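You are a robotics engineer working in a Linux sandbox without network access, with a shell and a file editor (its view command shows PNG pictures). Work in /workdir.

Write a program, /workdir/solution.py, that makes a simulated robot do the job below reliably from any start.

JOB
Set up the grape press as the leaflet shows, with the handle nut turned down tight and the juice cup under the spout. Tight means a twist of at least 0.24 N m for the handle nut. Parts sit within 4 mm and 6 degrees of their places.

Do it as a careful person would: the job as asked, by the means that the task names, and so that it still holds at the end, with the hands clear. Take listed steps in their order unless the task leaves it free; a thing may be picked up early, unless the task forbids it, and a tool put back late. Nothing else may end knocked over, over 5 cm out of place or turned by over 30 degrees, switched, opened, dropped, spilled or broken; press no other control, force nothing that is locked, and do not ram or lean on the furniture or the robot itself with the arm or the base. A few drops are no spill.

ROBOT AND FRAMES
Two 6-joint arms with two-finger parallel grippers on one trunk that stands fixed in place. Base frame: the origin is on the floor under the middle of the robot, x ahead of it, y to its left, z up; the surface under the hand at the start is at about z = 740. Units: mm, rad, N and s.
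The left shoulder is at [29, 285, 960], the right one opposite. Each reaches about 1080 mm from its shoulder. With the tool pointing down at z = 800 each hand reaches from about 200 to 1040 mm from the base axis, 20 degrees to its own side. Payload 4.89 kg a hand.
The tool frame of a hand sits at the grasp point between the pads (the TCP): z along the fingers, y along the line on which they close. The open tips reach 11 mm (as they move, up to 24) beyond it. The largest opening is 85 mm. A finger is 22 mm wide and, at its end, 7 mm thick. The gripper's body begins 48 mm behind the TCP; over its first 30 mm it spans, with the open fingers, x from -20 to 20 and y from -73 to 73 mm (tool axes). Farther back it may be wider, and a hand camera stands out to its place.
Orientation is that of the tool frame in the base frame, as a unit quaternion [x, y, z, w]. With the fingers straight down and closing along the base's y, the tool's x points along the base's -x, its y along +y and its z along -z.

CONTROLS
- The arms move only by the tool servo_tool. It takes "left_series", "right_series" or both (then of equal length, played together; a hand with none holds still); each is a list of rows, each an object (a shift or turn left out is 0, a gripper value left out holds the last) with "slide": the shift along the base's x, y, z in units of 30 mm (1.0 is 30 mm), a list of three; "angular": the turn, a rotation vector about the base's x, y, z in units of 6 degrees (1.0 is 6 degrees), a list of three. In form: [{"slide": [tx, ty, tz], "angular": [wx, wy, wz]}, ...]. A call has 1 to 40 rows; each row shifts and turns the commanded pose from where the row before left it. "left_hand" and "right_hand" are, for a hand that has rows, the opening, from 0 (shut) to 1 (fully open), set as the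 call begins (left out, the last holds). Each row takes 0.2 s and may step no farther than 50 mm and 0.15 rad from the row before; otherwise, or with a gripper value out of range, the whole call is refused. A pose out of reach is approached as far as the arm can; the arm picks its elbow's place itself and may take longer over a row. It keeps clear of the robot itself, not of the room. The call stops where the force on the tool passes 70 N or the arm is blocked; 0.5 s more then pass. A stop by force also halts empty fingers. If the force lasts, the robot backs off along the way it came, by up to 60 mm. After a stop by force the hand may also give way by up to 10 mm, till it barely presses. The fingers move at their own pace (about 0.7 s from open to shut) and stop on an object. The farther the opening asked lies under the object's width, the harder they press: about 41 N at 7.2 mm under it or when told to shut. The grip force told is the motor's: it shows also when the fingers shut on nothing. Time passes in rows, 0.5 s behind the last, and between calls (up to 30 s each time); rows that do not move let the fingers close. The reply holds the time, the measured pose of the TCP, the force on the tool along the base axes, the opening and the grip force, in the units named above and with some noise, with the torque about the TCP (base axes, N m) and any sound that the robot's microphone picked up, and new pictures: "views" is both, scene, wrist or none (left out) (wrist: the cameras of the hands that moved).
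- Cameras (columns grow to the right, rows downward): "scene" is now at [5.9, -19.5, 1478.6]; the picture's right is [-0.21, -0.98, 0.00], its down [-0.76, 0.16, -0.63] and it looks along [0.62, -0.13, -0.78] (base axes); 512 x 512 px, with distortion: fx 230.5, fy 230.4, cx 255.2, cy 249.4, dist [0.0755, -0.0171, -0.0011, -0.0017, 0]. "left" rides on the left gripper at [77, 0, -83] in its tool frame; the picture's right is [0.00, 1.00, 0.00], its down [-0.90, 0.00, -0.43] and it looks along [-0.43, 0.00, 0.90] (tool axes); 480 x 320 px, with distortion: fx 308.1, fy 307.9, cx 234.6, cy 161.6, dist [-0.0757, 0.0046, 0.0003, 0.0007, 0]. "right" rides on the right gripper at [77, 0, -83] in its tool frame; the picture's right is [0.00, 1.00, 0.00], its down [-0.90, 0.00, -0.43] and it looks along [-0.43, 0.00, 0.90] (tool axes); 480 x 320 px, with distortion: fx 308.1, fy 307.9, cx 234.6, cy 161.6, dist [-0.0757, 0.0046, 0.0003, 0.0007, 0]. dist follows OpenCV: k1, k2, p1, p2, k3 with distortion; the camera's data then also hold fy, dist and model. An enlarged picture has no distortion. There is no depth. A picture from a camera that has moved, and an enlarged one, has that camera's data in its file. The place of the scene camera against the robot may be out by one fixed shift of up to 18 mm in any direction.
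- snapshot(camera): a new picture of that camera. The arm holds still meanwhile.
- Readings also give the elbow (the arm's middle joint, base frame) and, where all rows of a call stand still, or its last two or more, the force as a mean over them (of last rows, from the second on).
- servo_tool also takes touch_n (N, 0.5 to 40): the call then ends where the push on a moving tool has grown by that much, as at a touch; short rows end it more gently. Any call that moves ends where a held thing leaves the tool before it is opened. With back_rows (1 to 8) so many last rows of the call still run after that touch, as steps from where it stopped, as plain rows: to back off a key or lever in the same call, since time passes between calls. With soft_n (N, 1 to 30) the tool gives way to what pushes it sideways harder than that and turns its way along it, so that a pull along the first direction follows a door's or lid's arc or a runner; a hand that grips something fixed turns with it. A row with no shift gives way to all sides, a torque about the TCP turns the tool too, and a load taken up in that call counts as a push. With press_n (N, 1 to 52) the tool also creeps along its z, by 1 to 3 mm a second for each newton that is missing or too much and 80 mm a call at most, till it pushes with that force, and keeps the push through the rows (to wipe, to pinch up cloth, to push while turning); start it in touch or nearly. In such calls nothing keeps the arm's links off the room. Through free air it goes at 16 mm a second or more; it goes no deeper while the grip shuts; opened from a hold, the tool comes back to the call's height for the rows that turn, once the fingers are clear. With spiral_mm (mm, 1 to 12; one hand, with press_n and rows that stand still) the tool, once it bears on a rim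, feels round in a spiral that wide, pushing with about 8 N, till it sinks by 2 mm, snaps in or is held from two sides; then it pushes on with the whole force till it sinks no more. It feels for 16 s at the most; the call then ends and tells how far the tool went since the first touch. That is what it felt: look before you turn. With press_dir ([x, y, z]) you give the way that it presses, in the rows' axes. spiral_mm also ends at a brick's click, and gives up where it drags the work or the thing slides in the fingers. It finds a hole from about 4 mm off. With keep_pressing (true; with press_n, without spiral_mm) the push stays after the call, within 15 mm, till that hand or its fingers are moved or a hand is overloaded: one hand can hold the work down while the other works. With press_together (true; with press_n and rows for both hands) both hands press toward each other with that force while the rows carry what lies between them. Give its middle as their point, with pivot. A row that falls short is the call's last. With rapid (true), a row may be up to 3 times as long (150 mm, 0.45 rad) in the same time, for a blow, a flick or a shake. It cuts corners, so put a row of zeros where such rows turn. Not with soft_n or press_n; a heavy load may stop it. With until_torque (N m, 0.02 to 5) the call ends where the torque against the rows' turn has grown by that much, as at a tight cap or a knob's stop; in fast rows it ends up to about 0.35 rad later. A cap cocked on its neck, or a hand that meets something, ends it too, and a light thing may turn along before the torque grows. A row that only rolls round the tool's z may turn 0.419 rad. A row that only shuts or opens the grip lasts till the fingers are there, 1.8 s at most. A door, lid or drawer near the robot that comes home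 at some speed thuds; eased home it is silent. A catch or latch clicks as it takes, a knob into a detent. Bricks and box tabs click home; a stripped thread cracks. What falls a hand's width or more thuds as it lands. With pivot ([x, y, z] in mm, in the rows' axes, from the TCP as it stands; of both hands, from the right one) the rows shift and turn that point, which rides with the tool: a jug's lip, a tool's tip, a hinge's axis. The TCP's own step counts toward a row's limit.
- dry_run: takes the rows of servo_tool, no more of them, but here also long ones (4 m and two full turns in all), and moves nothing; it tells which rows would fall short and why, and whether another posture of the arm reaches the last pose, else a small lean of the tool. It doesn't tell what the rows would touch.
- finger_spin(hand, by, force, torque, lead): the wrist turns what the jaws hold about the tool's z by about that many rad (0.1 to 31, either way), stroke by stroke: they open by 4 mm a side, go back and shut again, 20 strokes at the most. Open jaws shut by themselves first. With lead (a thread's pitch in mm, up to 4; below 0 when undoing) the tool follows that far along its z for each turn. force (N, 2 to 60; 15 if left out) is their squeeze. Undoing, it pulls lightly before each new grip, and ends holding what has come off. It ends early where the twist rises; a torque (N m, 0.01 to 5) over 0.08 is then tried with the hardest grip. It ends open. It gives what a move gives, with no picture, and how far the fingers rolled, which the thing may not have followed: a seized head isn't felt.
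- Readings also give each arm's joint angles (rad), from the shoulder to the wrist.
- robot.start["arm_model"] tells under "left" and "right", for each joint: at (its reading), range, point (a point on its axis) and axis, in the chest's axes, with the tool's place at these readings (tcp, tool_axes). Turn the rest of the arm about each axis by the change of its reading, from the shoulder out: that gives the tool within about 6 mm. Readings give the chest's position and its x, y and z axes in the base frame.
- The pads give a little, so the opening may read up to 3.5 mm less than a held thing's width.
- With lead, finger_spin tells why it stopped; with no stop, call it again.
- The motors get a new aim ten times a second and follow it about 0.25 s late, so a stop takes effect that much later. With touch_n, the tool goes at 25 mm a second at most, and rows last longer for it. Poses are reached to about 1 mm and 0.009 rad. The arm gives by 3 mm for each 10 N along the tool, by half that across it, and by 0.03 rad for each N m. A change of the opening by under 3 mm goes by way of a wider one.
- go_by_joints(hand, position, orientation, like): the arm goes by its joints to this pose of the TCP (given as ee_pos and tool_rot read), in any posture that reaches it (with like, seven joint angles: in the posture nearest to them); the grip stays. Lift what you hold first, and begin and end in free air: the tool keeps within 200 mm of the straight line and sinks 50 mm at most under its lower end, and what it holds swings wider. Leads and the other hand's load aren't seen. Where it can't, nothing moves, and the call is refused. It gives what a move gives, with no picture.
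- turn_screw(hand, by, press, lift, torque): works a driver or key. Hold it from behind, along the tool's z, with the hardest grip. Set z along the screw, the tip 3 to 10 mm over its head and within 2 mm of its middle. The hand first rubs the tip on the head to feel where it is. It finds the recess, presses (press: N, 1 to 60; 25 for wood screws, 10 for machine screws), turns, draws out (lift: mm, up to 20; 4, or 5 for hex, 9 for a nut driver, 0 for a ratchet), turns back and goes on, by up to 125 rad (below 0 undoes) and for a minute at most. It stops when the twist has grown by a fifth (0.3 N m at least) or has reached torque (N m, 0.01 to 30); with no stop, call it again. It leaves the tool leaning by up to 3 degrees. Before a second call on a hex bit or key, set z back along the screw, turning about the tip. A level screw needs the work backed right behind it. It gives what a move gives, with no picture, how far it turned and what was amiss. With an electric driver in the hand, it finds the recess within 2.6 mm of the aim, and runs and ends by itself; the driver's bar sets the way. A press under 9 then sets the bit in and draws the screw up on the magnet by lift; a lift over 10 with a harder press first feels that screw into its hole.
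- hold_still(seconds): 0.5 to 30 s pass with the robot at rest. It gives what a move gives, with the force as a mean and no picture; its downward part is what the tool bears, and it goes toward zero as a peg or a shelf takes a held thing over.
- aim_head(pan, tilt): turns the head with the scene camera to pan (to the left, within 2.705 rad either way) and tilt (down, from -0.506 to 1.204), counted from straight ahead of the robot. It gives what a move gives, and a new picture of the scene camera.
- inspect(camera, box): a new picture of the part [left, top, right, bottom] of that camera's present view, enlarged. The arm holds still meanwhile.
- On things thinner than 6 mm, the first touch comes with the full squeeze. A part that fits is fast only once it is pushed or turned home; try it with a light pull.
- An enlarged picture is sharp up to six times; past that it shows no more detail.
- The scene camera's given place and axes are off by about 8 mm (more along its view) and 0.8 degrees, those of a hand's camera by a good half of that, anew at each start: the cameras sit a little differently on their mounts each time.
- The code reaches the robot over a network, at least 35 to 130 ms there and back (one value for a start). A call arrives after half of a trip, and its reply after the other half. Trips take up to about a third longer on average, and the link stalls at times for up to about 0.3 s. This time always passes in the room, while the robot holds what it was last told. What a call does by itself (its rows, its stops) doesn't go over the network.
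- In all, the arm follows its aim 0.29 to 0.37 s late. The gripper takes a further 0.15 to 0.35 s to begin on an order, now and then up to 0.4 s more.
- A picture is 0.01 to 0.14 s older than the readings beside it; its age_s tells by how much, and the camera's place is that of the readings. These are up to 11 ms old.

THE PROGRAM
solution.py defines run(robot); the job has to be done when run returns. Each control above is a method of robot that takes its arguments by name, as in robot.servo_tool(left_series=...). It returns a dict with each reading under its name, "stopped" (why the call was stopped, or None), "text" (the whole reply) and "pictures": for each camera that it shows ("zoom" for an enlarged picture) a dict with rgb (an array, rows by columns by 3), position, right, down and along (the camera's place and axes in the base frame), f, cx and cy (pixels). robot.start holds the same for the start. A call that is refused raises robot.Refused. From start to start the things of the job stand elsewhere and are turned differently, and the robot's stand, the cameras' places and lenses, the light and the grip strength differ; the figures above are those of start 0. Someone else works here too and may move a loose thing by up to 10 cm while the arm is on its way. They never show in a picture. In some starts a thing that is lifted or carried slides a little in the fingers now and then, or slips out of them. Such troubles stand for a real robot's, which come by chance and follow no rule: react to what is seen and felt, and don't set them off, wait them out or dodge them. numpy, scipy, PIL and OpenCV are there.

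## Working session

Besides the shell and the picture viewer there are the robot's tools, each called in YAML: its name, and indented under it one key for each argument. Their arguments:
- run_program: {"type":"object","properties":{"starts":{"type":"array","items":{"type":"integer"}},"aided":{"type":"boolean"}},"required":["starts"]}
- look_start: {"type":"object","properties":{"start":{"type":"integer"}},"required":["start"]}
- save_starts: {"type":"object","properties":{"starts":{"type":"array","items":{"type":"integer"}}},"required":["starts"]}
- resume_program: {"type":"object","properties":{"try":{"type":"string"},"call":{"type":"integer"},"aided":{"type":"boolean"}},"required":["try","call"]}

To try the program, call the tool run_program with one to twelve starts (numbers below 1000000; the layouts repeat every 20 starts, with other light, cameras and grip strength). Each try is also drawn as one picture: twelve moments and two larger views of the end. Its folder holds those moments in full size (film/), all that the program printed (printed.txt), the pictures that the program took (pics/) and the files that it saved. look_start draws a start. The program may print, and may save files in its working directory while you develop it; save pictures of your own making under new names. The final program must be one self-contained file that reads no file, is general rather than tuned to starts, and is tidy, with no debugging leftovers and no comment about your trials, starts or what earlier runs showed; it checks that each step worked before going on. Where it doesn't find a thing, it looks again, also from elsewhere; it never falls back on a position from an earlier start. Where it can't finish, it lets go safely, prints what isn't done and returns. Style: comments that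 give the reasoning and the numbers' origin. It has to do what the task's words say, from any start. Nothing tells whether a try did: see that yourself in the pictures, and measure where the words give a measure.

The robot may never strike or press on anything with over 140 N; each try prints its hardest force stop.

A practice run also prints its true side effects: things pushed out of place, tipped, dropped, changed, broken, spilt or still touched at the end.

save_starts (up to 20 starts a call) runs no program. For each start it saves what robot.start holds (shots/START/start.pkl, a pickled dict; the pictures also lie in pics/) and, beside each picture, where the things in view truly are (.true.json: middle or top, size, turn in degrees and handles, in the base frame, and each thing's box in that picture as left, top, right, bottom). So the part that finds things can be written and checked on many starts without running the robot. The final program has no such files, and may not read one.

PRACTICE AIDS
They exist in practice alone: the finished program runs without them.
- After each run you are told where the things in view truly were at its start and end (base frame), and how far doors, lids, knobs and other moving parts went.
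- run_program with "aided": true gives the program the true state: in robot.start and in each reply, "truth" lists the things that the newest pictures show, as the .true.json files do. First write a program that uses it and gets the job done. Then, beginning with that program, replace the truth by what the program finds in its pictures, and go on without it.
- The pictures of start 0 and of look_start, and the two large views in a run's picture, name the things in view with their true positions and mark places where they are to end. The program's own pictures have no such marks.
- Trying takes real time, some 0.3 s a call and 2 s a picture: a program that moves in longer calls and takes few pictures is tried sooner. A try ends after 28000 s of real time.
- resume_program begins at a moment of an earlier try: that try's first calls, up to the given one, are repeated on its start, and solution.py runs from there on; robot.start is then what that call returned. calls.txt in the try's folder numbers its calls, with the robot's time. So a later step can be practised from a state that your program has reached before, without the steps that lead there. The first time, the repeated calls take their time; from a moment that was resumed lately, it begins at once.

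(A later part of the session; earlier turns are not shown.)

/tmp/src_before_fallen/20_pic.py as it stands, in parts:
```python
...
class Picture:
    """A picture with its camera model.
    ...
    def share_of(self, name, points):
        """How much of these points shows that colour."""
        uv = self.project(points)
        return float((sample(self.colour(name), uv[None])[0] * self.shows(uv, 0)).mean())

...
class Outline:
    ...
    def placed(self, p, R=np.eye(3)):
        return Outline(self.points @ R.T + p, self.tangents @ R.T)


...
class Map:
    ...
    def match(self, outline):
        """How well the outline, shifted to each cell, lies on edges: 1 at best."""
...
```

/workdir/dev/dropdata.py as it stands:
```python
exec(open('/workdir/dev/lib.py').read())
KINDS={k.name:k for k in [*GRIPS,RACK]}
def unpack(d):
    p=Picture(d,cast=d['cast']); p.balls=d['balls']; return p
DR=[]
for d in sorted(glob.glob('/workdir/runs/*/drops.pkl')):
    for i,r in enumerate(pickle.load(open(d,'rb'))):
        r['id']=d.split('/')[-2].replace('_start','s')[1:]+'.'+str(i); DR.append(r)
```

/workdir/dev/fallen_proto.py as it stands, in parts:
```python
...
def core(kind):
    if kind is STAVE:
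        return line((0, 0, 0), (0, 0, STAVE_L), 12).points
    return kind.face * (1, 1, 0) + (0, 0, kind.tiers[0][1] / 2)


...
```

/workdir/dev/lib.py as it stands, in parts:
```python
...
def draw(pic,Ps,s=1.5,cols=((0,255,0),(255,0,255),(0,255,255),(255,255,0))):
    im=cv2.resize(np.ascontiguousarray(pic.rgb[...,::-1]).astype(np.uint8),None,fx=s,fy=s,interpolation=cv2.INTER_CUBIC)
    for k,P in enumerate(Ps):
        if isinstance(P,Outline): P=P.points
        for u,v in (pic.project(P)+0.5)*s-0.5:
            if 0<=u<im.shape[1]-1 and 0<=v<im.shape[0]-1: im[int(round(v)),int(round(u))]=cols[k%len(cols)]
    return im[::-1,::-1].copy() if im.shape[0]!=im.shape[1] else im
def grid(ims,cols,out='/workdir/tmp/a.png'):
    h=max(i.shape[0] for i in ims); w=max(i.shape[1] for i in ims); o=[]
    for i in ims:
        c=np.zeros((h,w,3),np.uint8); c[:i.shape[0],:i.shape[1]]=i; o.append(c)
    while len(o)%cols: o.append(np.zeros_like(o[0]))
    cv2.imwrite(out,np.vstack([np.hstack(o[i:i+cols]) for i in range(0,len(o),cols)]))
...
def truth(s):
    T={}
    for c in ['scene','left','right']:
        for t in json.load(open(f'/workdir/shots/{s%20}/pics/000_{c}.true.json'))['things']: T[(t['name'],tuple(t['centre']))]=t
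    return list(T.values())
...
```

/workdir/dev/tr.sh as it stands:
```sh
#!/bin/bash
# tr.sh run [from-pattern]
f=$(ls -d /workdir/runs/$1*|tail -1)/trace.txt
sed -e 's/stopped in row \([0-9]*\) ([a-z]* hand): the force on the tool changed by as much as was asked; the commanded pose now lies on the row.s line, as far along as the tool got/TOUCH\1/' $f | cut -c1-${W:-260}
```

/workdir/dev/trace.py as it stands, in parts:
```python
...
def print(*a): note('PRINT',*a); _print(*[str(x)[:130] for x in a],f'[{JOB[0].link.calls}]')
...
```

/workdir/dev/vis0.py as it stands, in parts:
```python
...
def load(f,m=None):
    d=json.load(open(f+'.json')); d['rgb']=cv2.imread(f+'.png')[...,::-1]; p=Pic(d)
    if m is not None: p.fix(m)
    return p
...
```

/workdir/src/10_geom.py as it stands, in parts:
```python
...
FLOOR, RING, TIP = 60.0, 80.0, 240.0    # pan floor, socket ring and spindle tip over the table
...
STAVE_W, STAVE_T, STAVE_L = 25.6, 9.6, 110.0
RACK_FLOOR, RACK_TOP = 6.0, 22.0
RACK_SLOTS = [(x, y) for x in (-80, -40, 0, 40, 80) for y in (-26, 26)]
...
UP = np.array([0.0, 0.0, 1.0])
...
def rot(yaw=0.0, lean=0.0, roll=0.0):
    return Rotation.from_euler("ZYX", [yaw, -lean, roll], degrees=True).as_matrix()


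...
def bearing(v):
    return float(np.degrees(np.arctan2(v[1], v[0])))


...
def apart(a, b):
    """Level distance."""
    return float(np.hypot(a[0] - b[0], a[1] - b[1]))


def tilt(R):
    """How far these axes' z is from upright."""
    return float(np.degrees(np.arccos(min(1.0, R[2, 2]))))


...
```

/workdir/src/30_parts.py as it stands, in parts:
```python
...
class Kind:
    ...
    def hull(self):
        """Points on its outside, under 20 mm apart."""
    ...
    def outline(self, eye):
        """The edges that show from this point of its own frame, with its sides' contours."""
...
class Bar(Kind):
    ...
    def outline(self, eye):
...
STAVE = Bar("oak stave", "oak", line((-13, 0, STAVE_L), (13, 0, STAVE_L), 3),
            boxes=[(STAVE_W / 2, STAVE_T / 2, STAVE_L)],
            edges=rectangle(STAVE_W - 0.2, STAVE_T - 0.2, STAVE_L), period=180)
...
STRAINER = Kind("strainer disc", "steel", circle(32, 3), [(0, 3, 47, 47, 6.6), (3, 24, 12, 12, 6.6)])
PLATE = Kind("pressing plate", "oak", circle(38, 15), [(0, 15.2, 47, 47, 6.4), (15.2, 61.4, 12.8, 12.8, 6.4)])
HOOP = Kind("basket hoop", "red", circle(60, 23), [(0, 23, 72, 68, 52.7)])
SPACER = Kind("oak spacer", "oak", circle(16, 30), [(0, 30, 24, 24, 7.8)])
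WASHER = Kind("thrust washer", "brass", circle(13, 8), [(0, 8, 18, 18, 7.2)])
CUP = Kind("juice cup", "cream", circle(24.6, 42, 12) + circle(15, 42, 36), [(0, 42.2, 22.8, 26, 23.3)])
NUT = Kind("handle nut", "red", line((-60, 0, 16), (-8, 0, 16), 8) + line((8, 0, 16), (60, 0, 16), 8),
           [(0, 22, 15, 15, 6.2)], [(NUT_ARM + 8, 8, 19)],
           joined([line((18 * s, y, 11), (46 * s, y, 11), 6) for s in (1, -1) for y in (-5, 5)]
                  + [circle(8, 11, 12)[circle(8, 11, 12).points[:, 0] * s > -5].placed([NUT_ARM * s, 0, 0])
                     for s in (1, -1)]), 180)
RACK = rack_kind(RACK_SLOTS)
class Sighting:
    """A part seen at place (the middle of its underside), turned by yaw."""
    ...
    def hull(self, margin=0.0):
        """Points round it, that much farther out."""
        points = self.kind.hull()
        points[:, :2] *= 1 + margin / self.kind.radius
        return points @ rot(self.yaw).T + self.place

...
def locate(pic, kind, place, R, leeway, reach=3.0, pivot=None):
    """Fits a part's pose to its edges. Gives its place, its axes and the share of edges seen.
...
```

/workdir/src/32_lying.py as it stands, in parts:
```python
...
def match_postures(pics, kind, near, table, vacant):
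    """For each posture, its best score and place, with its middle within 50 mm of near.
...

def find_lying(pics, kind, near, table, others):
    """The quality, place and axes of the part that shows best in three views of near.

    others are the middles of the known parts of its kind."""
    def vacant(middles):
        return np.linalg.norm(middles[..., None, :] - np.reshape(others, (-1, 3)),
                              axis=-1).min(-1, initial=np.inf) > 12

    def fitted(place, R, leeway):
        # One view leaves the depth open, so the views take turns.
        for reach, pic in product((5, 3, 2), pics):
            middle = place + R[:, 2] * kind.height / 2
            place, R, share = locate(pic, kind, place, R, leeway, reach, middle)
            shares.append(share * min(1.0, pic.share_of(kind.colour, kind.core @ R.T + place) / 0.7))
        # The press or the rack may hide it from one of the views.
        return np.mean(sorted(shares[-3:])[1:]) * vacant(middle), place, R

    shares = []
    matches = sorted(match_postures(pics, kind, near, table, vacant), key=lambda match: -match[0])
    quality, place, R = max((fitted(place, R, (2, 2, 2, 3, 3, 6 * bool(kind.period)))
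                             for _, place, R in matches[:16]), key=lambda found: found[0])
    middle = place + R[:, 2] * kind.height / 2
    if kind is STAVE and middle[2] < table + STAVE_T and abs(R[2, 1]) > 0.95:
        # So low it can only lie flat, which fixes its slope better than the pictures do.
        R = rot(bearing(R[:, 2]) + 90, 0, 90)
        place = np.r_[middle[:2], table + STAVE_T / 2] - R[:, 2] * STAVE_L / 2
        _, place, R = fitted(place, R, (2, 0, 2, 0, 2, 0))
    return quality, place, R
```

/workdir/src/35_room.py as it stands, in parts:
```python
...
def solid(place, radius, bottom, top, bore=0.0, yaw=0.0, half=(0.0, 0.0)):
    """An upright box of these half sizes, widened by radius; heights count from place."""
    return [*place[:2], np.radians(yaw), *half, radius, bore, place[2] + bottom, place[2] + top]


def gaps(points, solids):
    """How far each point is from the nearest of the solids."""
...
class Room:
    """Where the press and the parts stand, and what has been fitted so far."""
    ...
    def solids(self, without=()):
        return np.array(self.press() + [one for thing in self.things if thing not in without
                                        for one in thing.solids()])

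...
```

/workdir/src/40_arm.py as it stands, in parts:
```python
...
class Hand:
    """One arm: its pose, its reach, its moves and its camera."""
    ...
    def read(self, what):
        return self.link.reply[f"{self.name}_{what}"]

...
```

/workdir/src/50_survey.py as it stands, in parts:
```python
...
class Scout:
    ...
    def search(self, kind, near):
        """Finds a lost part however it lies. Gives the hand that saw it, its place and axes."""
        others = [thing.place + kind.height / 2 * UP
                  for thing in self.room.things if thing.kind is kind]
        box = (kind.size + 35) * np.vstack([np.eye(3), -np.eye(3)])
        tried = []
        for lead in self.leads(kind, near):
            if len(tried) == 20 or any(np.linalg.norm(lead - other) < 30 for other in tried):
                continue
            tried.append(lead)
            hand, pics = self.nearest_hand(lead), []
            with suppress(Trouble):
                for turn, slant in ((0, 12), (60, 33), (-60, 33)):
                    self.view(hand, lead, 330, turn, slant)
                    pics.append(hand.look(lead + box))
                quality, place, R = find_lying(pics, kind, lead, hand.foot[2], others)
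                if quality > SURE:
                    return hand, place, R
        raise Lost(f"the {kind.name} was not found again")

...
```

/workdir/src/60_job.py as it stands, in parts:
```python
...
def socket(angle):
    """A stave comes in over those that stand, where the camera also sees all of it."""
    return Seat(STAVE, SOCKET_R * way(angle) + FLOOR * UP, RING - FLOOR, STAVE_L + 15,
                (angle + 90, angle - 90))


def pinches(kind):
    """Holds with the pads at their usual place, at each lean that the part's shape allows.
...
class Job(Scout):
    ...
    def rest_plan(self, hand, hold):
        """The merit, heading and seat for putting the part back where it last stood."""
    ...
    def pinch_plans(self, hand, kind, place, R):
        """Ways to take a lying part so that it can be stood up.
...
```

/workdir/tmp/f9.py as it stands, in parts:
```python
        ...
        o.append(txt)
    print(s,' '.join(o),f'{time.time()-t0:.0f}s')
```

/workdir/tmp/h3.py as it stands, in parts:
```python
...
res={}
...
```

```bash
cd /workdir && W=210 dev/tr.sh 026 | grep -v "lyin+\|find \| cal " | sed -n 1,95p
```

```text
[48 t108] grasp oak spacer shift [-0.02  0.01  0.  ] yaw 0 q 0.72 truth [ 0.9   0.3  -0.49]
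[56 t127] PRINT oak spacer: the fingers have closed on less than they held
[67 t152] lying oak spacer q 0.92 mid [611.  -58.8 754.1] tilt 0.34 truth [-1.   1.8  0.9] 180
[69 t160] grasp oak spacer shift [0.01 0.01 0.  ] yaw 0 q 0.73 truth [-0.52  0.68 -0.61]
[75 t174] TOUCH {'touch_n': 8} [-220.6   31.9   -0. ] [ 1.  -1.2  1.3] 47.50
[76 t174] setdown oak spacer pose [601.9 -56.9 769.   -9.7  31.9  -0.3] part [-0.69 -0.75 -0.02] tilt 0.32
[81 t187] grasp oak stave shift [-0.01  0.02  0.  ] yaw 0.21 q 0.69 truth [-0.26  0.92 -0.49]
[92 t205] SOUND ['heard: thud']
[93 t207] PRINT oak stave: the fingers have closed on less than they held
[103 t222] lying oak stave q 0.93 mid [778.1  85.4 815.1] tilt 3.71 truth [  1.9   1.6 -14.1] 0
[107 t263] pinch left oak stave lean -5 spin 0 pose [776.3  83.1 874.4  -5.6  -2.3   2.6]
[108 t266] width 10.10
[112 t276] TOUCH {'touch_n': 10} [-89.3 177.9  20.1] [0.1 0.7 1.5] 10.10
[115 t280] TOUCH {'touch_n': 10} [-89.3 177.4  20.1] [0.8 0.3 0.7] 10.10
[122 t289] TOUCH {'touch_n': 10} [-87.2 177.7  20.2] [-0.5  1.8  1. ] 10.10
[126 t294] TOUCH {'touch_n': 10} [-92.  177.8  19.9] [1.2 0.4 0.9] 10.10
[131 t300] TOUCH {'touch_n': 10} [-87.6 179.4  20.3] [-0.8 -0.6  0.3] 10.10
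[135 t305] TOUCH {'touch_n': 10} [-89.5 176.1  20.3] [ 1.2 -0.5  2. ] 10.10
[143 t315] TOUCH {'touch_n': 10} [-84.1 177.7  20.1] [0.2 0.  0.3] 10.10
[151 t325] TOUCH {'touch_n': 10} [-93.  178.3  20.2] [-0.4 -0.8  0. ] 10.10
[153 t327] TOUCH {'touch_n': 8} [-93.2 178.3  20.2] [ 0.5 -0.6  0.8] 10.10
[154 t327] setdown oak stave pose [737.9  88.2 875.1  -1.8  -5.2   0. ] part [-3.8  0.2 14.2] tilt 0.05
[156 t331] PRINT oak stave: it lay at 4 degrees, and has been put back
[159 t335] grasp oak stave shift [-0.13  0.04  0.  ] yaw 0.26 q 0.77 truth [ 0.52 -0.42 -0.49]
[168 t352] lowered oak stave 0.20 calls 3 [-1.   1.3  9.7] 37.80
[169 t353] TOUCH {'touch_n': 8} [-89.2 179.3   5.8] [0.6 0.  1.2] 9.90
[170 t353] setdown oak stave pose [733.9  89.7 858.4  -1.   36.4  -0.1] part [ 0.92 -0.07 -0.19] tilt 0.16
[174 t360] grasp pressing plate shift [-0.  0.  0.] yaw 0 q 0.93 truth [-0.29  0.35 -0.19]
[183 t374] PRINT pressing plate: the left arm has no clear way to [ 719. -298.  815.]
[187 t382] TOUCH {'touch_n': 8} [-115.4 -215.5   -0. ] [ 0.3  0.1 -0.2] 25.80
[188 t382] setdown pressing plate pose [ 706.4 -301.   794.5  -30.1   41.2    0.1] part [-0.02 -0.16 -0.05] tilt 0.35
[193 t396] grasp basket hoop shift [-0.01 -0.02  0.  ] yaw 0 q 0.52 truth [ 0.3  0.6 -1.1]
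[200 t412] PRINT basket hoop: the fingers have closed on less than they held
[210 t427] lying basket hoop q 0.76 mid [ 861.4 -185.8  798.1] tilt 46.04 truth [  22.6 -100.2  -47.1] 0
[215 t458] pinch right basket hoop lean 35 spin 0 pose [ 811.  -226.5  801.7  -56.9   -8.7   14.8]
[216 t460] width 17.80
[219 t472] TOUCH {'touch_n': 8} [  55.1 -195.8   -0.8] [0.  0.6 0.1] 17.80
[220 t472] setdown basket hoop pose [ 878.3 -347.   771.8    0.1   35.5   -0.3] part [ 1.8  0.5 -0.8] tilt 0.60
[222 t476] PRINT basket hoop: it lay at 46 degrees, and has been put back
[231 t490] lying basket hoop q 0.78 mid [ 884.7 -287.1  751.1] tilt 0.41 truth [-0.7  1.1 -0.1] 0
[233 t509] grasp basket hoop shift [-0.22 -0.06  0.  ] yaw 0 q 0.53 truth [-0.   0.9 -1.1]
[244 t527] TOUCH {'touch_n': 8} [  54.6 -196.6    0.4] [ 1.3  1.1 -1.1] 17.90
[245 t527] setdown basket hoop pose [ 877.1 -347.9  774.    -0.5   35.9    0.2] part [ 0.95 -0.02  0.35] tilt 0.14
[249 t534] grasp juice cup shift [-0.02 -0.02  0.  ] yaw 0 q 0.63 truth None
[257 t553] PRINT juice cup: the fingers have closed on less than they held
[259 t556] STOP stopped in row 5 (right hand): the held thing left the tool; the commanded pose is now the measured one {'touch_n': 15} None [ 0.  -0.1 -0.3] 0.00
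[261 t564] TOUCH {'touch_n': 8} [-175.9 -100.8  -10.2] [ 0.6 -0.2  1.4] 0.00
[263 t568] TOUCH {'touch_n': 8} [-175.1  -99.5  -10.2] [-0.1  0.2  1.2] 0.00
[263 t568] PRINT juice cup: the fingers have closed on less than they held
[273 t586] lying juice cup q 0.78 mid [ 686.5 -209.5  764.8] tilt 86.32 truth None None
[281 t610] pinch right juice cup lean 55 spin 0 pose [ 695.2 -217.4  776.8  -43.8  -31.4   -1.3]
[282 t612] width 51.20
[285 t624] TOUCH {'touch_n': 8} [-175.7 -100.3    3.2] [-0.1  0.2  0. ] 50.90
[286 t624] setdown juice cup pose [ 649.6 -191.5  778.5   10.3   45.4    0. ] part [ 0.3 -0.3  3.2] tilt 9.67
[288 t628] PRINT juice cup: it lay at 86 degrees, and has been put back
[297 t643] lying juice cup q 0.81 mid [ 654.4 -189.8  762.1] tilt 0.42 truth None None
[299 t652] grasp juice cup shift [ 0.03 -0.04  0.  ] yaw 0 q 0.56 truth None
[310 t669] TOUCH {'touch_n': 8} [-175.2  -99.4    0.3] [0.9 0.8 1.3] 50.50
[311 t669] setdown juice cup pose [ 647.9 -191.   776.6    9.6   36.     0.1] part [0.08 0.61 0.28] tilt 0.16
[316 t681] grasp oak stave shift [-0.08 -0.01  0.  ] yaw 0.09 q 0.80 truth [ 2.2  0.4 -0.5]
[326 t700] PRINT oak stave: the fingers have closed on less than they held
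[336 t715] lying oak stave q 0.68 mid [818.4  17.3 745.3] tilt 90.00 truth [ 1.6 67.7 55.7] 0
[342 t749] lying oak stave q 0.77 mid [818.   15.8 745.3] tilt 90.00 truth [ 2.  69.2 55.7] 0
[342 t749] PRINT oak stave: no hand can take the oak stave as it lies
[345 t778] grasp oak stave shift [0.01 0.92 0.  ] yaw -2.14 q 0.81 truth [ 5.   0.  -0.5]
[355 t796] TOUCH {'touch_n': 12} [-91.4 230.5   8.6] [-0.5 -0.1 -0.1] 9.90
[355 t796] lowered oak stave 2.62 calls 5 [-0.5 -0.1 -0.1] 37.70
[356 t797] TOUCH {'touch_n': 8} [-91.1 230.5   8.5] [ 0.9 -0.5 -0.1] 9.90
[357 t797] setdown oak stave pose [730.8 141.8 860.6  -5.2  36.4  -0.3] part [ 0.5 -0.4  2.5] tilt 0.46
[361 t803] grasp strainer disc shift [ 0.01 -0.01  0.  ] yaw 0 q 0.69 truth [ 0.78 -0.05 -0.49]
[373 t825] PRINT strainer disc: the fingers have closed on less than they held
[384 t847] lying strainer disc q 0.80 mid [758.8 -36.  784.1] tilt 101.29 truth [-121.8  108.   -32.1] 0
[384 t847] PRINT FAILED strainer disc no hand can take the strainer disc as it lies
[386 t864] grasp handle nut shift [-0.01  0.01  0.  ] yaw 0.03 q 0.68 truth None
[388 t869] TOUCH {'touch_n': 6} None [-1.   0.   1.6] 42.50
[388 t869] PRINT handle nut: the hand met something 19 mm over it
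[391 t874] grasp handle nut shift [-0.01 -0.02  0.  ] yaw -0.03 q 0.61 truth None
[393 t878] TOUCH {'touch_n': 6} None [-0.7 -0.6  1.4] 42.50
[393 t878] PRINT handle nut: the hand met something 19 mm over it
[396 t883] grasp handle nut shift [-0.02 -0.04  0.  ] yaw -0.08 q 0.62 truth None
[398 t887] TOUCH {'touch_n': 6} None [ 0.1 -0.7  0.7] 42.50
[398 t887] PRINT handle nut: the hand met something 19 mm over it
[401 t892] grasp handle nut shift [-0.01 -0.07  0.  ] yaw -0.17 q 0.61 truth None
[403 t896] TOUCH {'touch_n': 6} None [ 0.2 -0.2  1.9] 42.50
[403 t896] PRINT handle nut: the hand met something 19 mm over it
[406 t901] grasp handle nut shift [0.02 0.01 0.  ] yaw 0.10 q 0.64 truth None
[408 t905] TOUCH {'touch_n': 6} None [-0.3 -0.7  1.6] 42.50
[408 t905] PRINT handle nut: the hand met something 19 mm over it
[411 t910] grasp handle nut shift [-0.03 -0.01  0.  ] yaw 0.01 q 0.60 truth None
[413 t914] TOUCH {'touch_n': 6} None [ 0.2 -0.6  2. ] 42.50
[413 t914] PRINT handle nut: the hand met something 19 mm over it
[416 t919] grasp handle nut shift [-0.01  0.01  0.  ] yaw -0.03 q 0.55 truth None
[418 t924] TOUCH {'touch_n': 6} None [-0.4  0.   0. ] 42.50
[418 t924] PRINT handle nut: the hand met something 19 mm over it
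[421 t928] grasp handle nut shift [0.01 0.01 0.  ] yaw 0.02 q 0.59 truth None
```

```bash
cd /workdir && python dev/show.py '026*' '\] (lying|pinch|setdown)' 30 6 0.6
```

```text
23
```

View /workdir/tmp/a.png

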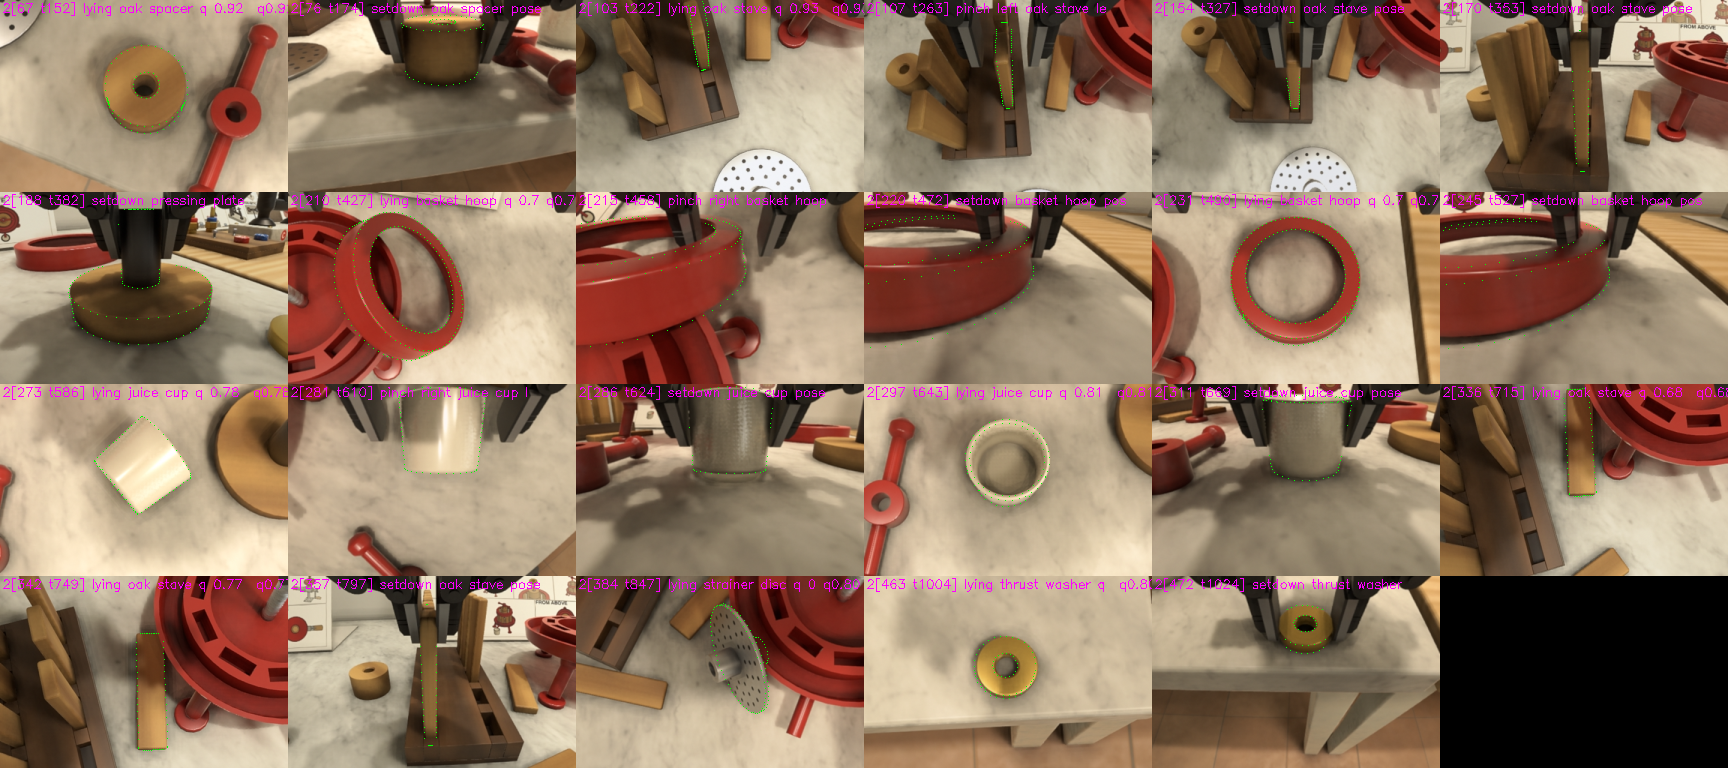

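```bash
cd /workdir && python - <<'E'
exec(open('/workdir/dev/lib.py').read())
import re
L=pickle.load(open('runs/026_start2/log.pkl','rb')); ims=[]
for t,k in L:
    if 'pic' in k and re.search(r'^\[(386|391|426|431|434|435|436) .*grasp handle',t): print(t[:100]); ims.append(draw(Picture(k['pic']),[],1))
for f in ['11','10','09']:
    g=sorted(glob.glob('runs/026_start2/film/*'))
print(g)
grid(ims[:2],2,'/workdir/tmp/b.png')
E
```

```text
[386 t864] grasp handle nut shift [-0.01  0.01  0.  ] yaw 0.03 q 0.68 truth None
[391 t874] grasp handle nut shift [-0.01 -0.02  0.  ] yaw -0.03 q 0.61 truth None
[426 t937] grasp handle nut shift [-0.03 -0.    0.  ] yaw -0.02 q 0.60 truth None
[431 t947] grasp handle nut shift [-0.02 -0.02  0.  ] yaw -0.13 q 0.61 truth None
['runs/026_start2/film/00_0s.png', 'runs/026_start2/film/01_33s.png', 'runs/026_start2/film/02_63s.png', 'runs/026_start2/film/03_114s.png', 'runs/026_start2/film/04_172s.png', 'runs/026_start2/film/05_218s.png', 'runs/026_start2/film/06_333s.png', 'runs/026_start2/film/07_413s.png', 'runs/026_start2/film/08_605s.png', 'runs/026_start2/film/09_835s.png', 'runs/026_start2/film/10_928s.png', 'runs/026_start2/film/11_1032s.png']
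```

View /workdir/tmp/b.png

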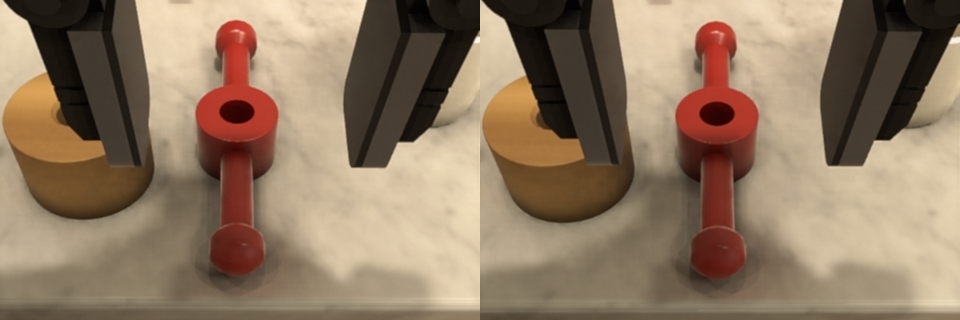

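```bash
cd /workdir && python - <<'E'
def sub(f,a,b):
    s=open(f).read(); assert s.count(a)==1,(f,a,s.count(a)); open(f,'w').write(s.replace(a,b))
f='src/32_lying.py'
s=open(f).read()
i=s.index('def find_lying')
s=s[:i]+'''def distinct(matches, count):
    """The best of these matches that are more than a fit's reach from each other."""
    best = []
    for _, place, R in sorted(matches, key=lambda match: -match[0]):
        if len(best) < count and all(np.linalg.norm(place - other) > 12 or tilt(R.T @ turned) > 20
                                     or abs(R[2, 0] - turned[2, 0]) > 0.5 for other, turned in best):
            best.append((place, R))
    return best


def find_lying(pics, kind, near, table, others):
    """The quality, place and axes of the part that shows best in three views of near.

    others are the solids of the known parts of its kind."""
    def vacant(middles):
        return gaps(middles, others) > (3 if kind is STAVE else 10)     # 10: past any bore

    def fitted(place, R, leeway):
        # One view leaves the depth open, so the views take turns.
        shares = []
        for reach, pic in product((5, 3, 2), pics):
            place, R, share = locate(pic, kind, place, R, leeway, reach, place + R @ half)
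            colour = pic.share_of(kind.colour, kind.core @ R.T + place)
            shares.append(share * min(1.0, colour / 0.7))
        # The press or the rack may hide it from one of the views.
        return np.mean(sorted(shares[-3:])[1:]) * vacant(place + R @ half), place, R

    half, leeway = kind.height / 2 * UP, (2, 2, 2, 3, 3, 6 * bool(kind.period))
    matches = distinct(match_postures(pics, kind, near, table, vacant), 16)
    quality, place, R = max((fitted(*match, leeway) for match in matches), key=lambda one: one[0])
    middle = place + R @ half
    if kind is STAVE and middle[2] < table + STAVE_T and abs(R[2, 1]) > 0.95:
        # So low it can only lie flat, which fixes its slope better than the pictures do.
        R = rot(bearing(R[:, 2]) + 90, 0, 90)
        place = np.r_[middle[:2], table + STAVE_T / 2] - R @ half
        _, place, R = fitted(place, R, (2, 0, 2, 0, 2, 0))
    return quality, place, R
'''
open(f,'w').write(s)
sub('src/50_survey.py','''        others = [thing.place + kind.height / 2 * UP
                  for thing in self.room.things if thing.kind is kind]
''','''        others = [one for thing in self.room.things if thing.kind is kind for one in thing.solids()]
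''')
E
cat > dev/fakejob.py <<'E'
exec(open('/workdir/dev/dropdata.py').read())
def fakejob(foot,spout,things):
    job=Job.__new__(Job); job.room=Room(foot+RING*UP); job.room.spout=spout; job.room.things=list(things); job.hands=[]; job.busy=None
    for n in ('left','right'):
        h=Hand.__new__(Hand); h.name=n; h.side=1 if n=='left' else -1; h.room=job.room; h.foot=foot; job.hands.append(h)
    return job
E
cat > /tmp/t.py <<'E'
exec(open('/workdir/dev/fakejob.py').read())
import time
rng=np.random.default_rng(1); out={}
for r in DR[int(sys.argv[1])::2]:
    if len(r['close'])<3: continue
    t=r['truth'][0]; kind=KINDS[r['kind']]; c=np.array(t['centre']); pics=[unpack(d) for d in r['close']]
    others=[o for n,p,y in r['things'] if n==kind.name for o in Sighting(kind,p,y).solids()]+[solid(p,8,-8,8) for n,p in r['fallen'] if n==kind.name]
    t0=time.time(); q,place,R=find_lying(pics,kind,c+rng.uniform(-25,25,3),r['foot'][2],others); out[r['id']]=(q,place,R)
    print(r['id'],kind.name[:9],'q %.2f'%q,'err',np.round(place+R[:,2]*kind.height/2-c,1),'tilt %.0f/%s'%(tilt(R),t.get('tilt')),'%.0fs'%(time.time()-t0),flush=True)
if sys.argv[1]=='0':
    L=pickle.load(open('runs/026_start2/log.pkl','rb')); P=[k for t,k in L if '[384 ' in t and 'pic' in k]
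    q,place,R=find_lying([Picture(k['pic']) for k in P],STRAINER,np.array([745,-30,785.]),740,[]); print('z strainer',q,place+R[:,2]*12,tilt(R))
pickle.dump(out,open(f'/workdir/tmp/found{sys.argv[1]}.pkl','wb'))
E
export OMP_NUM_THREADS=1; (timeout 570 python /tmp/t.py 0 > /tmp/o0 2>&1 & timeout 570 python /tmp/t.py 1 > /tmp/o1 2>&1; wait); sort -k2,3 /tmp/o0 /tmp/o1
```

```text
24s1.6 basket ho q 0.81 err [-0.3 -1.  -0.5] tilt 42/42 18s
24s12.4 basket ho q 0.82 err [ 1.1 -1.7  0.1] tilt 42/42 16s
24s15.3 basket ho q 0.83 err [-0.7 -0.1  0.1] tilt 42/42 14s
24s4.1 basket ho q 0.78 err [1.  0.6 0.3] tilt 46/46 19s
24s1.2 oak space q 0.93 err [ 0.2 -0.5 -0.5] tilt 90/90 4s
24s15.2 oak space q 0.84 err [0.8 0.2 0.1] tilt 5/174 4s
24s8.3 oak space q 0.91 err [ 1.2  0.9 -1.1] tilt 90/90 4s
24s1.1 oak stave q 0.50 err [ 0.3 66.5 35. ] tilt 34/79 29s
24s1.5 oak stave q 0.94 err [0.5 1.4 0.2] tilt 91/90 28s
24s12.0 oak stave q 0.93 err [-0.7 -0.6 -0.2] tilt 90/90 32s
24s12.3 oak stave q 0.72 err [-0.1 -1.6 -0.2] tilt 90/90 26s
24s12.6 oak stave q 0.97 err [-0.9  1.3  2.5] tilt 99/81 19s
24s15.0 oak stave q 0.93 err [ 0.3 -0.1  0. ] tilt 90/90 25s
24s15.5 oak stave q 0.99 err [ 0.9 -0.3  0. ] tilt 90/90 20s
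24s15.6 oak stave q 0.77 err [ 0.5 -1.2  0. ] tilt 90/90 29s
24s4.2 oak stave q 0.95 err [ 0.3 -1.6  0.3] tilt 90/90 29s
24s4.3 oak stave q 0.93 err [ 0.9 -1.4  0.3] tilt 90/90 29s
24s4.7 oak stave q 0.92 err [-0.3 -1.3  0.9] tilt 92/90 28s
24s8.0 oak stave q 0.97 err [ 0.7 -0.8  1.4] tilt 91/90 28s
24s8.1 oak stave q 0.53 err [  0.9 -30.6  12. ] tilt 49/117 28s
24s8.4 oak stave q 0.37 err [-70.3  38.5  48.7] tilt 42/90 29s
24s1.3 pressing  q 0.91 err [-1.6  1.   1.1] tilt 126/126 14s
24s12.5 pressing  q 0.95 err [ 1.4 -1.6 -0.3] tilt 126/126 15s
24s15.1 pressing  q 0.96 err [ 0.1 -0.2  0.6] tilt 0/0 15s
24s8.5 pressing  q 0.90 err [-0.9  0.4  1. ] tilt 126/126 14s
24s1.0 strainer  q 0.79 err [ 0.4  0.3 -1. ] tilt 76/75 14s
24s12.7 strainer  q 0.89 err [-0.4 -1.8 -1.3] tilt 0/0 15s
24s15.7 strainer  q 0.87 err [ 1.1 -0.8 -2. ] tilt 152/152 11s
24s4.0 strainer  q 0.87 err [ 1.1 -1.2 -0.9] tilt 0/0 13s
24s8.6 strainer  q 0.92 err [ 0.9 -0.6 -0.5] tilt 175/174 14s
z strainer 0.7912440838404327 [758.69 -35.95 784.22] 101.12755543753677
```

```bash
cd /workdir && python - <<'E'
def sub(f,a,b):
    s=open(f).read(); assert s.count(a)==1,(f,a,s.count(a)); open(f,'w').write(s.replace(a,b))
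f='src/32_lying.py'
sub(f,'''    half, leeway = kind''','''    def evidence(found):
        # A pose that hides the hub behind the disc has less to miss, so edges count by number;
        # up to 0.4 of them match by chance.
        quality, place, R = found
        return (quality - 0.4) * sum(len(kind.outline(R.T @ (pic.p - place)).points) for pic in pics)

    half, leeway = kind''')
sub(f,'key=lambda one: one[0])\n    middle','key=evidence)\n    middle')
E
cat > /tmp/t2.py <<'E'
exec(open('/workdir/dev/fakejob.py').read())
L=pickle.load(open('runs/026_start2/log.pkl','rb')); P=[Picture(k['pic']) for t,k in L if '[384 ' in t and 'pic' in k]
q,place,R=find_lying(P,STRAINER,np.array([745,-30,785.]),740,[]); print('z strainer',q,place+R[:,2]*12,tilt(R))
ms=distinct(match_postures(P,STRAINER,np.array([745,-30,785.]),740,lambda m:gaps(m,[])>0),16)
for p,R in ms: print(p+R[:,2]*12,round(tilt(R)),round(bearing(R[:,2])))
grid([draw(p,[STRAINER.outline(R.T@(p.p-place)).placed(place,R)],1) for p in P],3)
E
python /tmp/t2.py
```

```text
z strainer 0.7912440838404327 [758.69 -35.95 784.22] 101.12755543753677
[742.5 -20.  790. ] 76 142
[757.5 -32.5 785. ] 104 -39
[740.  -17.5 790. ] 57 135
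[750.  -20.  787.5] 123 -29
[695.   15.  817.5] 76 11
[747.5 -27.5 790. ] 114 -63
[747.5 -25.  785. ] 85 123
[742.5 -25.  807.5] 104 -59
[730.  -10.  822.5] 171 57
[772.5  20.  777.5] 123 -98
[740.   -5.  827.5] 152 168
[745. -20. 785.] 85 -23
[742.5 -17.5 790. ] 66 161
[730. -10. 810.] 47 125
[722.5  -2.5 835. ] 180 180
[705.   5. 790.] 104 -170
```

```bash
cd /workdir && cat > /tmp/t2.py <<'E'
exec(open('/workdir/dev/fakejob.py').read())
L=pickle.load(open('runs/026_start2/log.pkl','rb')); P=[Picture(k['pic']) for t,k in L if '[384 ' in t and 'pic' in k]
ims=[]; kind=STRAINER
for m,R in (((742.5,-20,790),rot(142+180,76)),((757.5,-32.5,785),rot(141,104))):
    place=np.array(m)-R[:,2]*12
    for reach,pic in product((5,3,2),P):
        place,R,share=locate(pic,kind,place,R,(2,2,2,3,3,0),reach,place+R[:,2]*12)
        print(reach,place+R[:,2]*12,round(tilt(R)),round(share,2),round(pic.share_of('steel',kind.core@R.T+place),2),len(kind.outline(R.T@(pic.p-place)).points))
    ims+=[draw(p,[STRAINER.outline(R.T@(p.p-place)).placed(place,R)],1) for p in P]
grid(ims,3)
E
python /tmp/t2.py
```

```text
5 [743.3  -21.14 789.61] 78 0.66 0.92 152
5 [743.87 -19.53 787.24] 78 0.71 0.46 114
5 [744.22 -21.69 788.  ] 79 0.85 0.98 157
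3 [743.94 -21.13 787.47] 79 0.86 0.94 153
3 [743.98 -19.12 786.53] 78 0.76 0.46 114
3 [744.19 -21.68 788.03] 79 0.85 0.98 157
2 [743.94 -21.14 787.44] 79 0.86 0.94 153
2 [743.98 -19.15 786.59] 78 0.76 0.46 114
2 [742.69 -19.99 787.78] 80 0.4 1.0 157
5 [758.05 -33.74 786.61] 104 0.42 0.9 97
5 [757.89 -34.57 785.76] 104 0.35 0.56 134
5 [758.6  -35.87 784.38] 101 0.78 0.99 88
3 [758.76 -35.55 782.95] 101 0.75 0.94 102
3 [759.04 -35.32 783.04] 103 0.33 0.43 152
3 [758.74 -36.01 784.1 ] 101 0.82 0.99 88
2 [758.76 -35.55 782.9 ] 101 0.75 0.94 102
2 [758.5  -33.68 782.47] 102 0.5 0.47 153
2 [758.26 -34.98 784.23] 102 0.62 1.0 88
```

View /workdir/tmp/a.png

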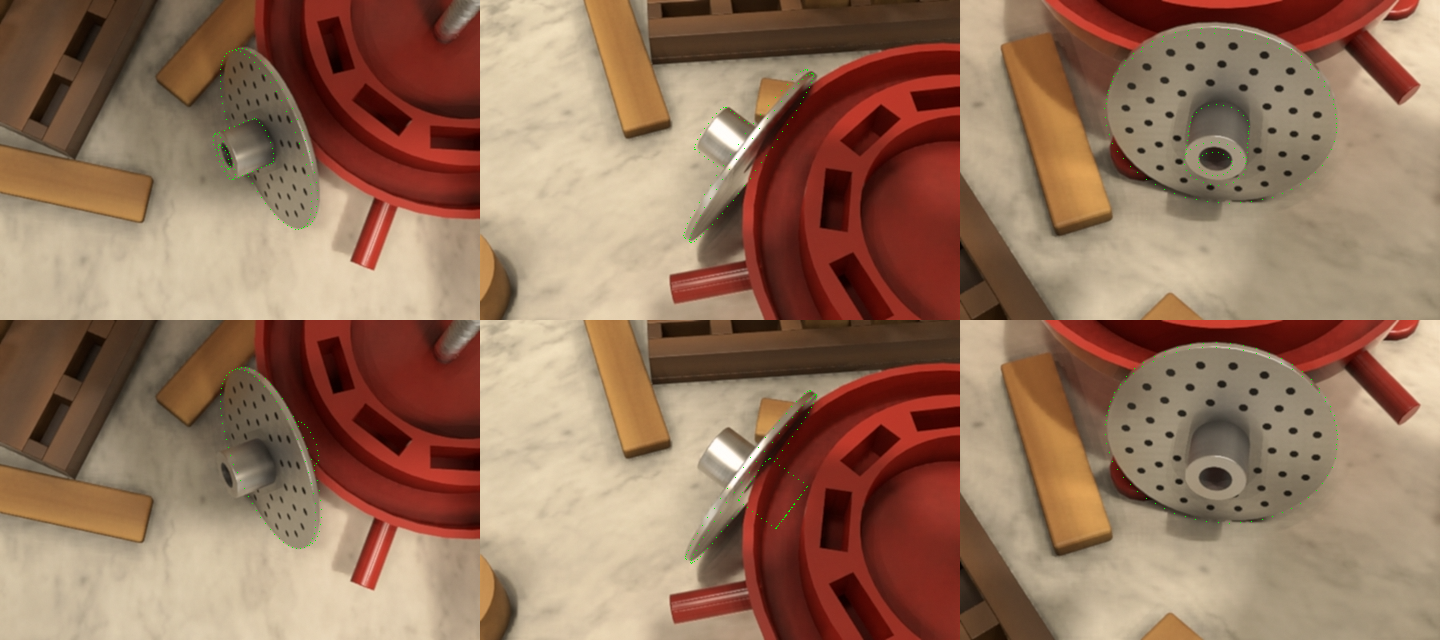

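```bash
cd /workdir && sed -i 's/product((5, 3, 2), pics)/product((6, 4, 4), pics)/' src/32_lying.py && export OMP_NUM_THREADS=1; (timeout 570 python /tmp/t.py 0 > /tmp/o0 2>&1 & timeout 570 python /tmp/t.py 1 > /tmp/o1 2>&1; wait); sort -k2,3 /tmp/o0 /tmp/o1 | awk '{printf "%s; ", $0} END {print ""}' | sed 's/  */ /g; s/ [0-9]*s;/;/g; s/oak //g; s/24s//g'
```

```text
1.6 basket ho q 0.81 err [-0.3 -1. -0.5] tilt 42/42; 12.4 basket ho q 0.81 err [ 1.1 -1.7 0.1] tilt 42/42; 15.3 basket ho q 0.84 err [-0.5 -0.2 -0.1] tilt 42/42; 4.1 basket ho q 0.80 err [1.1 0.5 0.3] tilt 46/46; 1.2 space q 0.92 err [ 0.4 -0.6 -0.7] tilt 90/90; 15.2 space q 0.85 err [0.8 0.2 0. ] tilt 5/174; 8.3 space q 0.87 err [ 0.6 -1.2 -0.8] tilt 90/90; 1.1 stave q 0.52 err [ 1.9 63.6 29.3] tilt 10/79; 1.5 stave q 0.95 err [0.5 1.4 0.2] tilt 89/90; 12.0 stave q 0.95 err [-0.7 -0.5 -0.2] tilt 90/90; 12.3 stave q 0.74 err [-0.1 -1.6 -0.2] tilt 90/90; 12.6 stave q 0.96 err [-0.9 1.3 2.5] tilt 81/81; 15.0 stave q 0.92 err [0.2 0.1 0. ] tilt 90/90; 15.5 stave q 0.99 err [ 0.9 -0.4 0. ] tilt 90/90; 15.6 stave q 0.88 err [0.8 0.4 0. ] tilt 90/90; 4.2 stave q 0.95 err [ 0.2 -1.4 0.3] tilt 90/90; 4.3 stave q 0.91 err [ 1. -1.4 0.3] tilt 90/90; 4.7 stave q 0.92 err [-0.3 -1.3 0.9] tilt 88/90; 8.0 stave q 0.97 err [0.5 0.6 1.7] tilt 90/90; 8.1 stave q 0.51 err [ 1.2 -29.3 10.2] tilt 47/117; 8.4 stave q 0.39 err [-70.3 38.5 48.7] tilt 42/90; 1.3 pressing q 0.89 err [-1.6 1. 1. ] tilt 126/126; 12.5 pressing q 0.95 err [ 1.4 -1.6 -0.3] tilt 126/126; 15.1 pressing q 0.96 err [ 0. -0.2 0.6] tilt 0/0; 8.5 pressing q 0.88 err [-0.9 0.5 1.1] tilt 126/126; 1.0 strainer q 0.81 err [ 0.3 0.3 -0.9] tilt 76/75; 12.7 strainer q 0.88 err [-0.4 -1.7 -1.3] tilt 0/0; 15.7 strainer q 0.87 err [ 0.8 -0.8 -1.2] tilt 152/152; 4.0 strainer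 q 0.87 err [ 1.1 -1.2 -0.9] tilt 0/0; 8.6 strainer q 0.92 err [ 0.8 -0.6 -0.6] tilt 175/174; z strainer 0.8542609351432882 [744.21 -21.68 788.03] 78.65955195129638; 
```

```bash
cd /workdir && cat > /tmp/t3.py <<'E'
exec(open('/workdir/dev/fakejob.py').read())
import time
F={**pickle.load(open('tmp/found0.pkl','rb')),**pickle.load(open('tmp/found1.pkl','rb'))}
ORD=[STRAINER,PLATE,STAVE,HOOP,SPACER,WASHER,NUT,CUP]
for r in DR:
    if r['id'] not in F or F[r['id']][0]<0.7: continue
    q,place,R=F[r['id']]; kind=KINDS[r['kind']]; s=int(r['id'].split('s')[1].split('.')[0])
    if tilt(R)<6: continue
    T=[Sighting(KINDS[n],p,y) for n,p,y in r['things']]; res=[]
    for late in ([0,1] if kind is STAVE else [0]):
        things=[t for t in T if t.kind is RACK or ORD.index(t.kind)>=ORD.index(kind)+late]
        if ORD.index(kind)+late>2: things+=[Sighting(STAVE,r['foot']+socket(r['spout']+a).offset,r['spout']+a+90) for a in range(18,360,36)]
        job=fakejob(r['foot'],r['spout'],things)
        if kind is STAVE:
            rack=next(t for t in T if t.kind is RACK); slots=[rack.place+rot(rack.yaw)@(x,y,RACK_FLOOR) for x,y in RACK_SLOTS]
            o=[p for p in slots if all(apart(p,t.place)>10 for t in T if t.kind is STAVE)]; job.origin=Sighting(STAVE,max(o,key=lambda p:p[0]),rack.yaw)
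        else:
            c=[t['centre'] for t in truth(s) if t['name']==kind.name]; job.origin=Sighting(kind,np.r_[min(c,key=lambda c:c[0])[:2],r['foot'][2]],0)
        t0=time.time(); P=[(*p,h.name) for h in job.hands for p in job.pinch_plans(h,kind,place,R)]
        b=max(P,key=lambda p:p[0]) if P else None
        res.append(f"{len(P)} plans "+(f"{b[4][0]} merit {b[0]:.0f} lean {b[1].lean} pose {np.round(b[3][2][3:])}" if b else '')+f" {time.time()-t0:.0f}s")
    print(r['id'],kind.name[:9],np.round(place+R[:,2]*kind.height/2-r['foot']),round(tilt(R)),' | '.join(res))
E
python /tmp/t3.py
```

```text
24s1.0 strainer  [-58. 100.  46.] 76 30 plans l merit 41 lean -65 pose [-59.   8.  27.] 3s
24s1.2 oak space [-156.   39.   23.] 90 61 plans l merit 37 lean -55 pose [-104.   35.   -0.] 4s
24s1.3 pressing  [-107. -216.   29.] 126 14 plans r merit 30 lean -75 pose [-91.  50.  21.] 2s
24s1.5 oak stave [-36. 149.  37.] 89 9 plans r merit 49 lean 65 pose [187. -26.  -5.] 0s | 9 plans r merit 49 lean 65 pose [187. -26.  -5.] 0s
24s1.6 basket ho [  11. -109.   56.] 42 79 plans r merit 61 lean 35 pose [-71.  -6.  11.] 2s
24s12.0 oak stave [-91. 171.   5.] 90 10 plans l merit 52 lean -85 pose [16.  5. -0.] 0s | 10 plans l merit 54 lean -85 pose [16.  5. -0.] 0s
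24s12.3 oak stave [ 45. 119.   5.] 90 0 plans  0s | 0 plans  0s
24s12.4 basket ho [ 49. -99.  56.] 42 45 plans r merit 62 lean 35 pose [-53.  -6.   9.] 1s
24s12.5 pressing  [-127. -183.   27.] 126 8 plans r merit 28 lean -75 pose [160.  51.  -9.] 1s
24s12.6 oak stave [-108.  153.   16.] 81 14 plans l merit 58 lean -75 pose [-37.   6.   5.] 1s | 14 plans l merit 59 lean -75 pose [-37.   6.   5.] 0s
24s15.0 oak stave [ 64. 159.   5.] 90 0 plans  0s | 1 plans l merit 34 lean 85 pose [17. -5. -0.] 1s
24s15.3 basket ho [  34. -105.   56.] 42 79 plans r merit 62 lean 35 pose [-63.  -7.   8.] 3s
24s15.5 oak stave [-93. 100.   5.] 90 0 plans  0s | 0 plans  1s
24s15.6 oak stave [-105.  175.    5.] 90 0 plans  0s | 0 plans  0s
24s15.7 strainer  [-173.  193.   15.] 152 0 plans  1s
24s4.1 basket ho [ 24. -96.  59.] 46 66 plans r merit 59 lean 35 pose [-60.  -9.  14.] 3s
24s4.2 oak stave [-90. 110.   5.] 90 8 plans l merit 43 lean -75 pose [27. 15.  0.] 0s | 8 plans l merit 48 lean -85 pose [27.  5.  0.] 0s
24s4.3 oak stave [-21. 171.   5.] 90 0 plans  0s | 0 plans  0s
24s4.7 oak stave [-71. 129.  15.] 88 8 plans l merit 44 lean -65 pose [41. 27. -6.] 0s | 16 plans l merit 55 lean 75 pose [ 38. -13.  -5.] 0s
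24s8.0 oak stave [-101.  141.   15.] 90 0 plans  0s | 0 plans  0s
24s8.3 oak space [-265.  -20.   23.] 90 126 plans l merit 52 lean -55 pose [-21.  35.   0.] 4s
24s8.5 pressing  [ -36. -277.   29.] 126 8 plans r merit 16 lean -75 pose [-59.  51.  -7.] 2s
24s8.6 strainer  [-108.  233.   12.] 175 0 plans  1s
```

```bash
cd /workdir && cat > /tmp/t4.py <<'E'
exec(open('/workdir/dev/fakejob.py').read())
F={**pickle.load(open('tmp/found0.pkl','rb')),**pickle.load(open('tmp/found1.pkl','rb'))}
ims=[]
for r in DR:
    if r['id'] not in ('24s12.3','24s15.0','24s15.5','24s15.6','24s4.3','24s8.0'): continue
    q,place,R=F[r['id']]; T=[Sighting(KINDS[n],p,y) for n,p,y in r['things']]
    things=[t for t in T if t.kind not in (STRAINER,PLATE)]; job=fakejob(r['foot'],r['spout'],things)
    rack=next(t for t in T if t.kind is RACK); slots=[rack.place+rot(rack.yaw)@(x,y,RACK_FLOOR) for x,y in RACK_SLOTS]
    o=[p for p in slots if all(apart(p,t.place)>10 for t in T if t.kind is STAVE)]; job.origin=Sighting(STAVE,max(o,key=lambda p:p[0]),rack.yaw)
    print(r['id'],[ (h.name[0],[H.lean for H in pinches(STAVE) if H.spin and job.rest_plan(h,H)[1] is not None]) for h in job.hands])
    job.rest_plan=lambda h,H:(0,); print('  free',[(h.name[0],p[1].lean) for h in job.hands for p in job.pinch_plans(h,STAVE,place,R)])
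    p=unpack(r['wide'][0]); ims.append(draw(p,[STAVE.hull()@R.T+place],1))
grid(ims,3)
E
python /tmp/t4.py
```

```text
24s12.3 [('l', [-85, -75, -65, -55, -45, -35, -25, -15, -5, 5, 15, 25, 35, 45, 55, 65, 75, 85]), ('r', [15, 25, 35, 45, 55, 65])]
  free []
24s15.0 [('l', [-85, -75, -65, -55, -45, -35, -25, -15, -5, 5, 15, 25, 35, 45, 55, 65, 75, 85]), ('r', [-55, -45, -35, -25, -15, -5, 5, 15, 25, 35, 45, 55])]
  free []
24s15.5 [('l', [-65, -55, -45, -35, -25, -15, -5, 5, 15, 25, 35, 45, 55, 65]), ('r', [-45, -35, -25, -15, -5, 5, 15, 25, 35, 45])]
  free []
24s15.6 [('l', [-85, -75, -65, -55, -45, -35, -25, -15, -5, 5, 15, 25, 35, 45, 55, 65, 75, 85]), ('r', [-35, -25, -15, -5, 5, 15, 25, 35])]
  free []
24s4.3 [('l', [-85, -75, -65, -55, -45, -35, -25, -15, -5, 5, 15, 25, 35, 45, 55, 65, 75, 85]), ('r', [-5, 5, 15, 25, 35, 45, 55])]
  free []
24s8.0 [('l', [-85, -75, -65, -55, -45, -35, -25, -15, -5, 5, 15, 25, 35, 45, 55, 65, 75, 85]), ('r', [-45, -35, -25, -15, 15, 25, 35, 45])]
  free []
```

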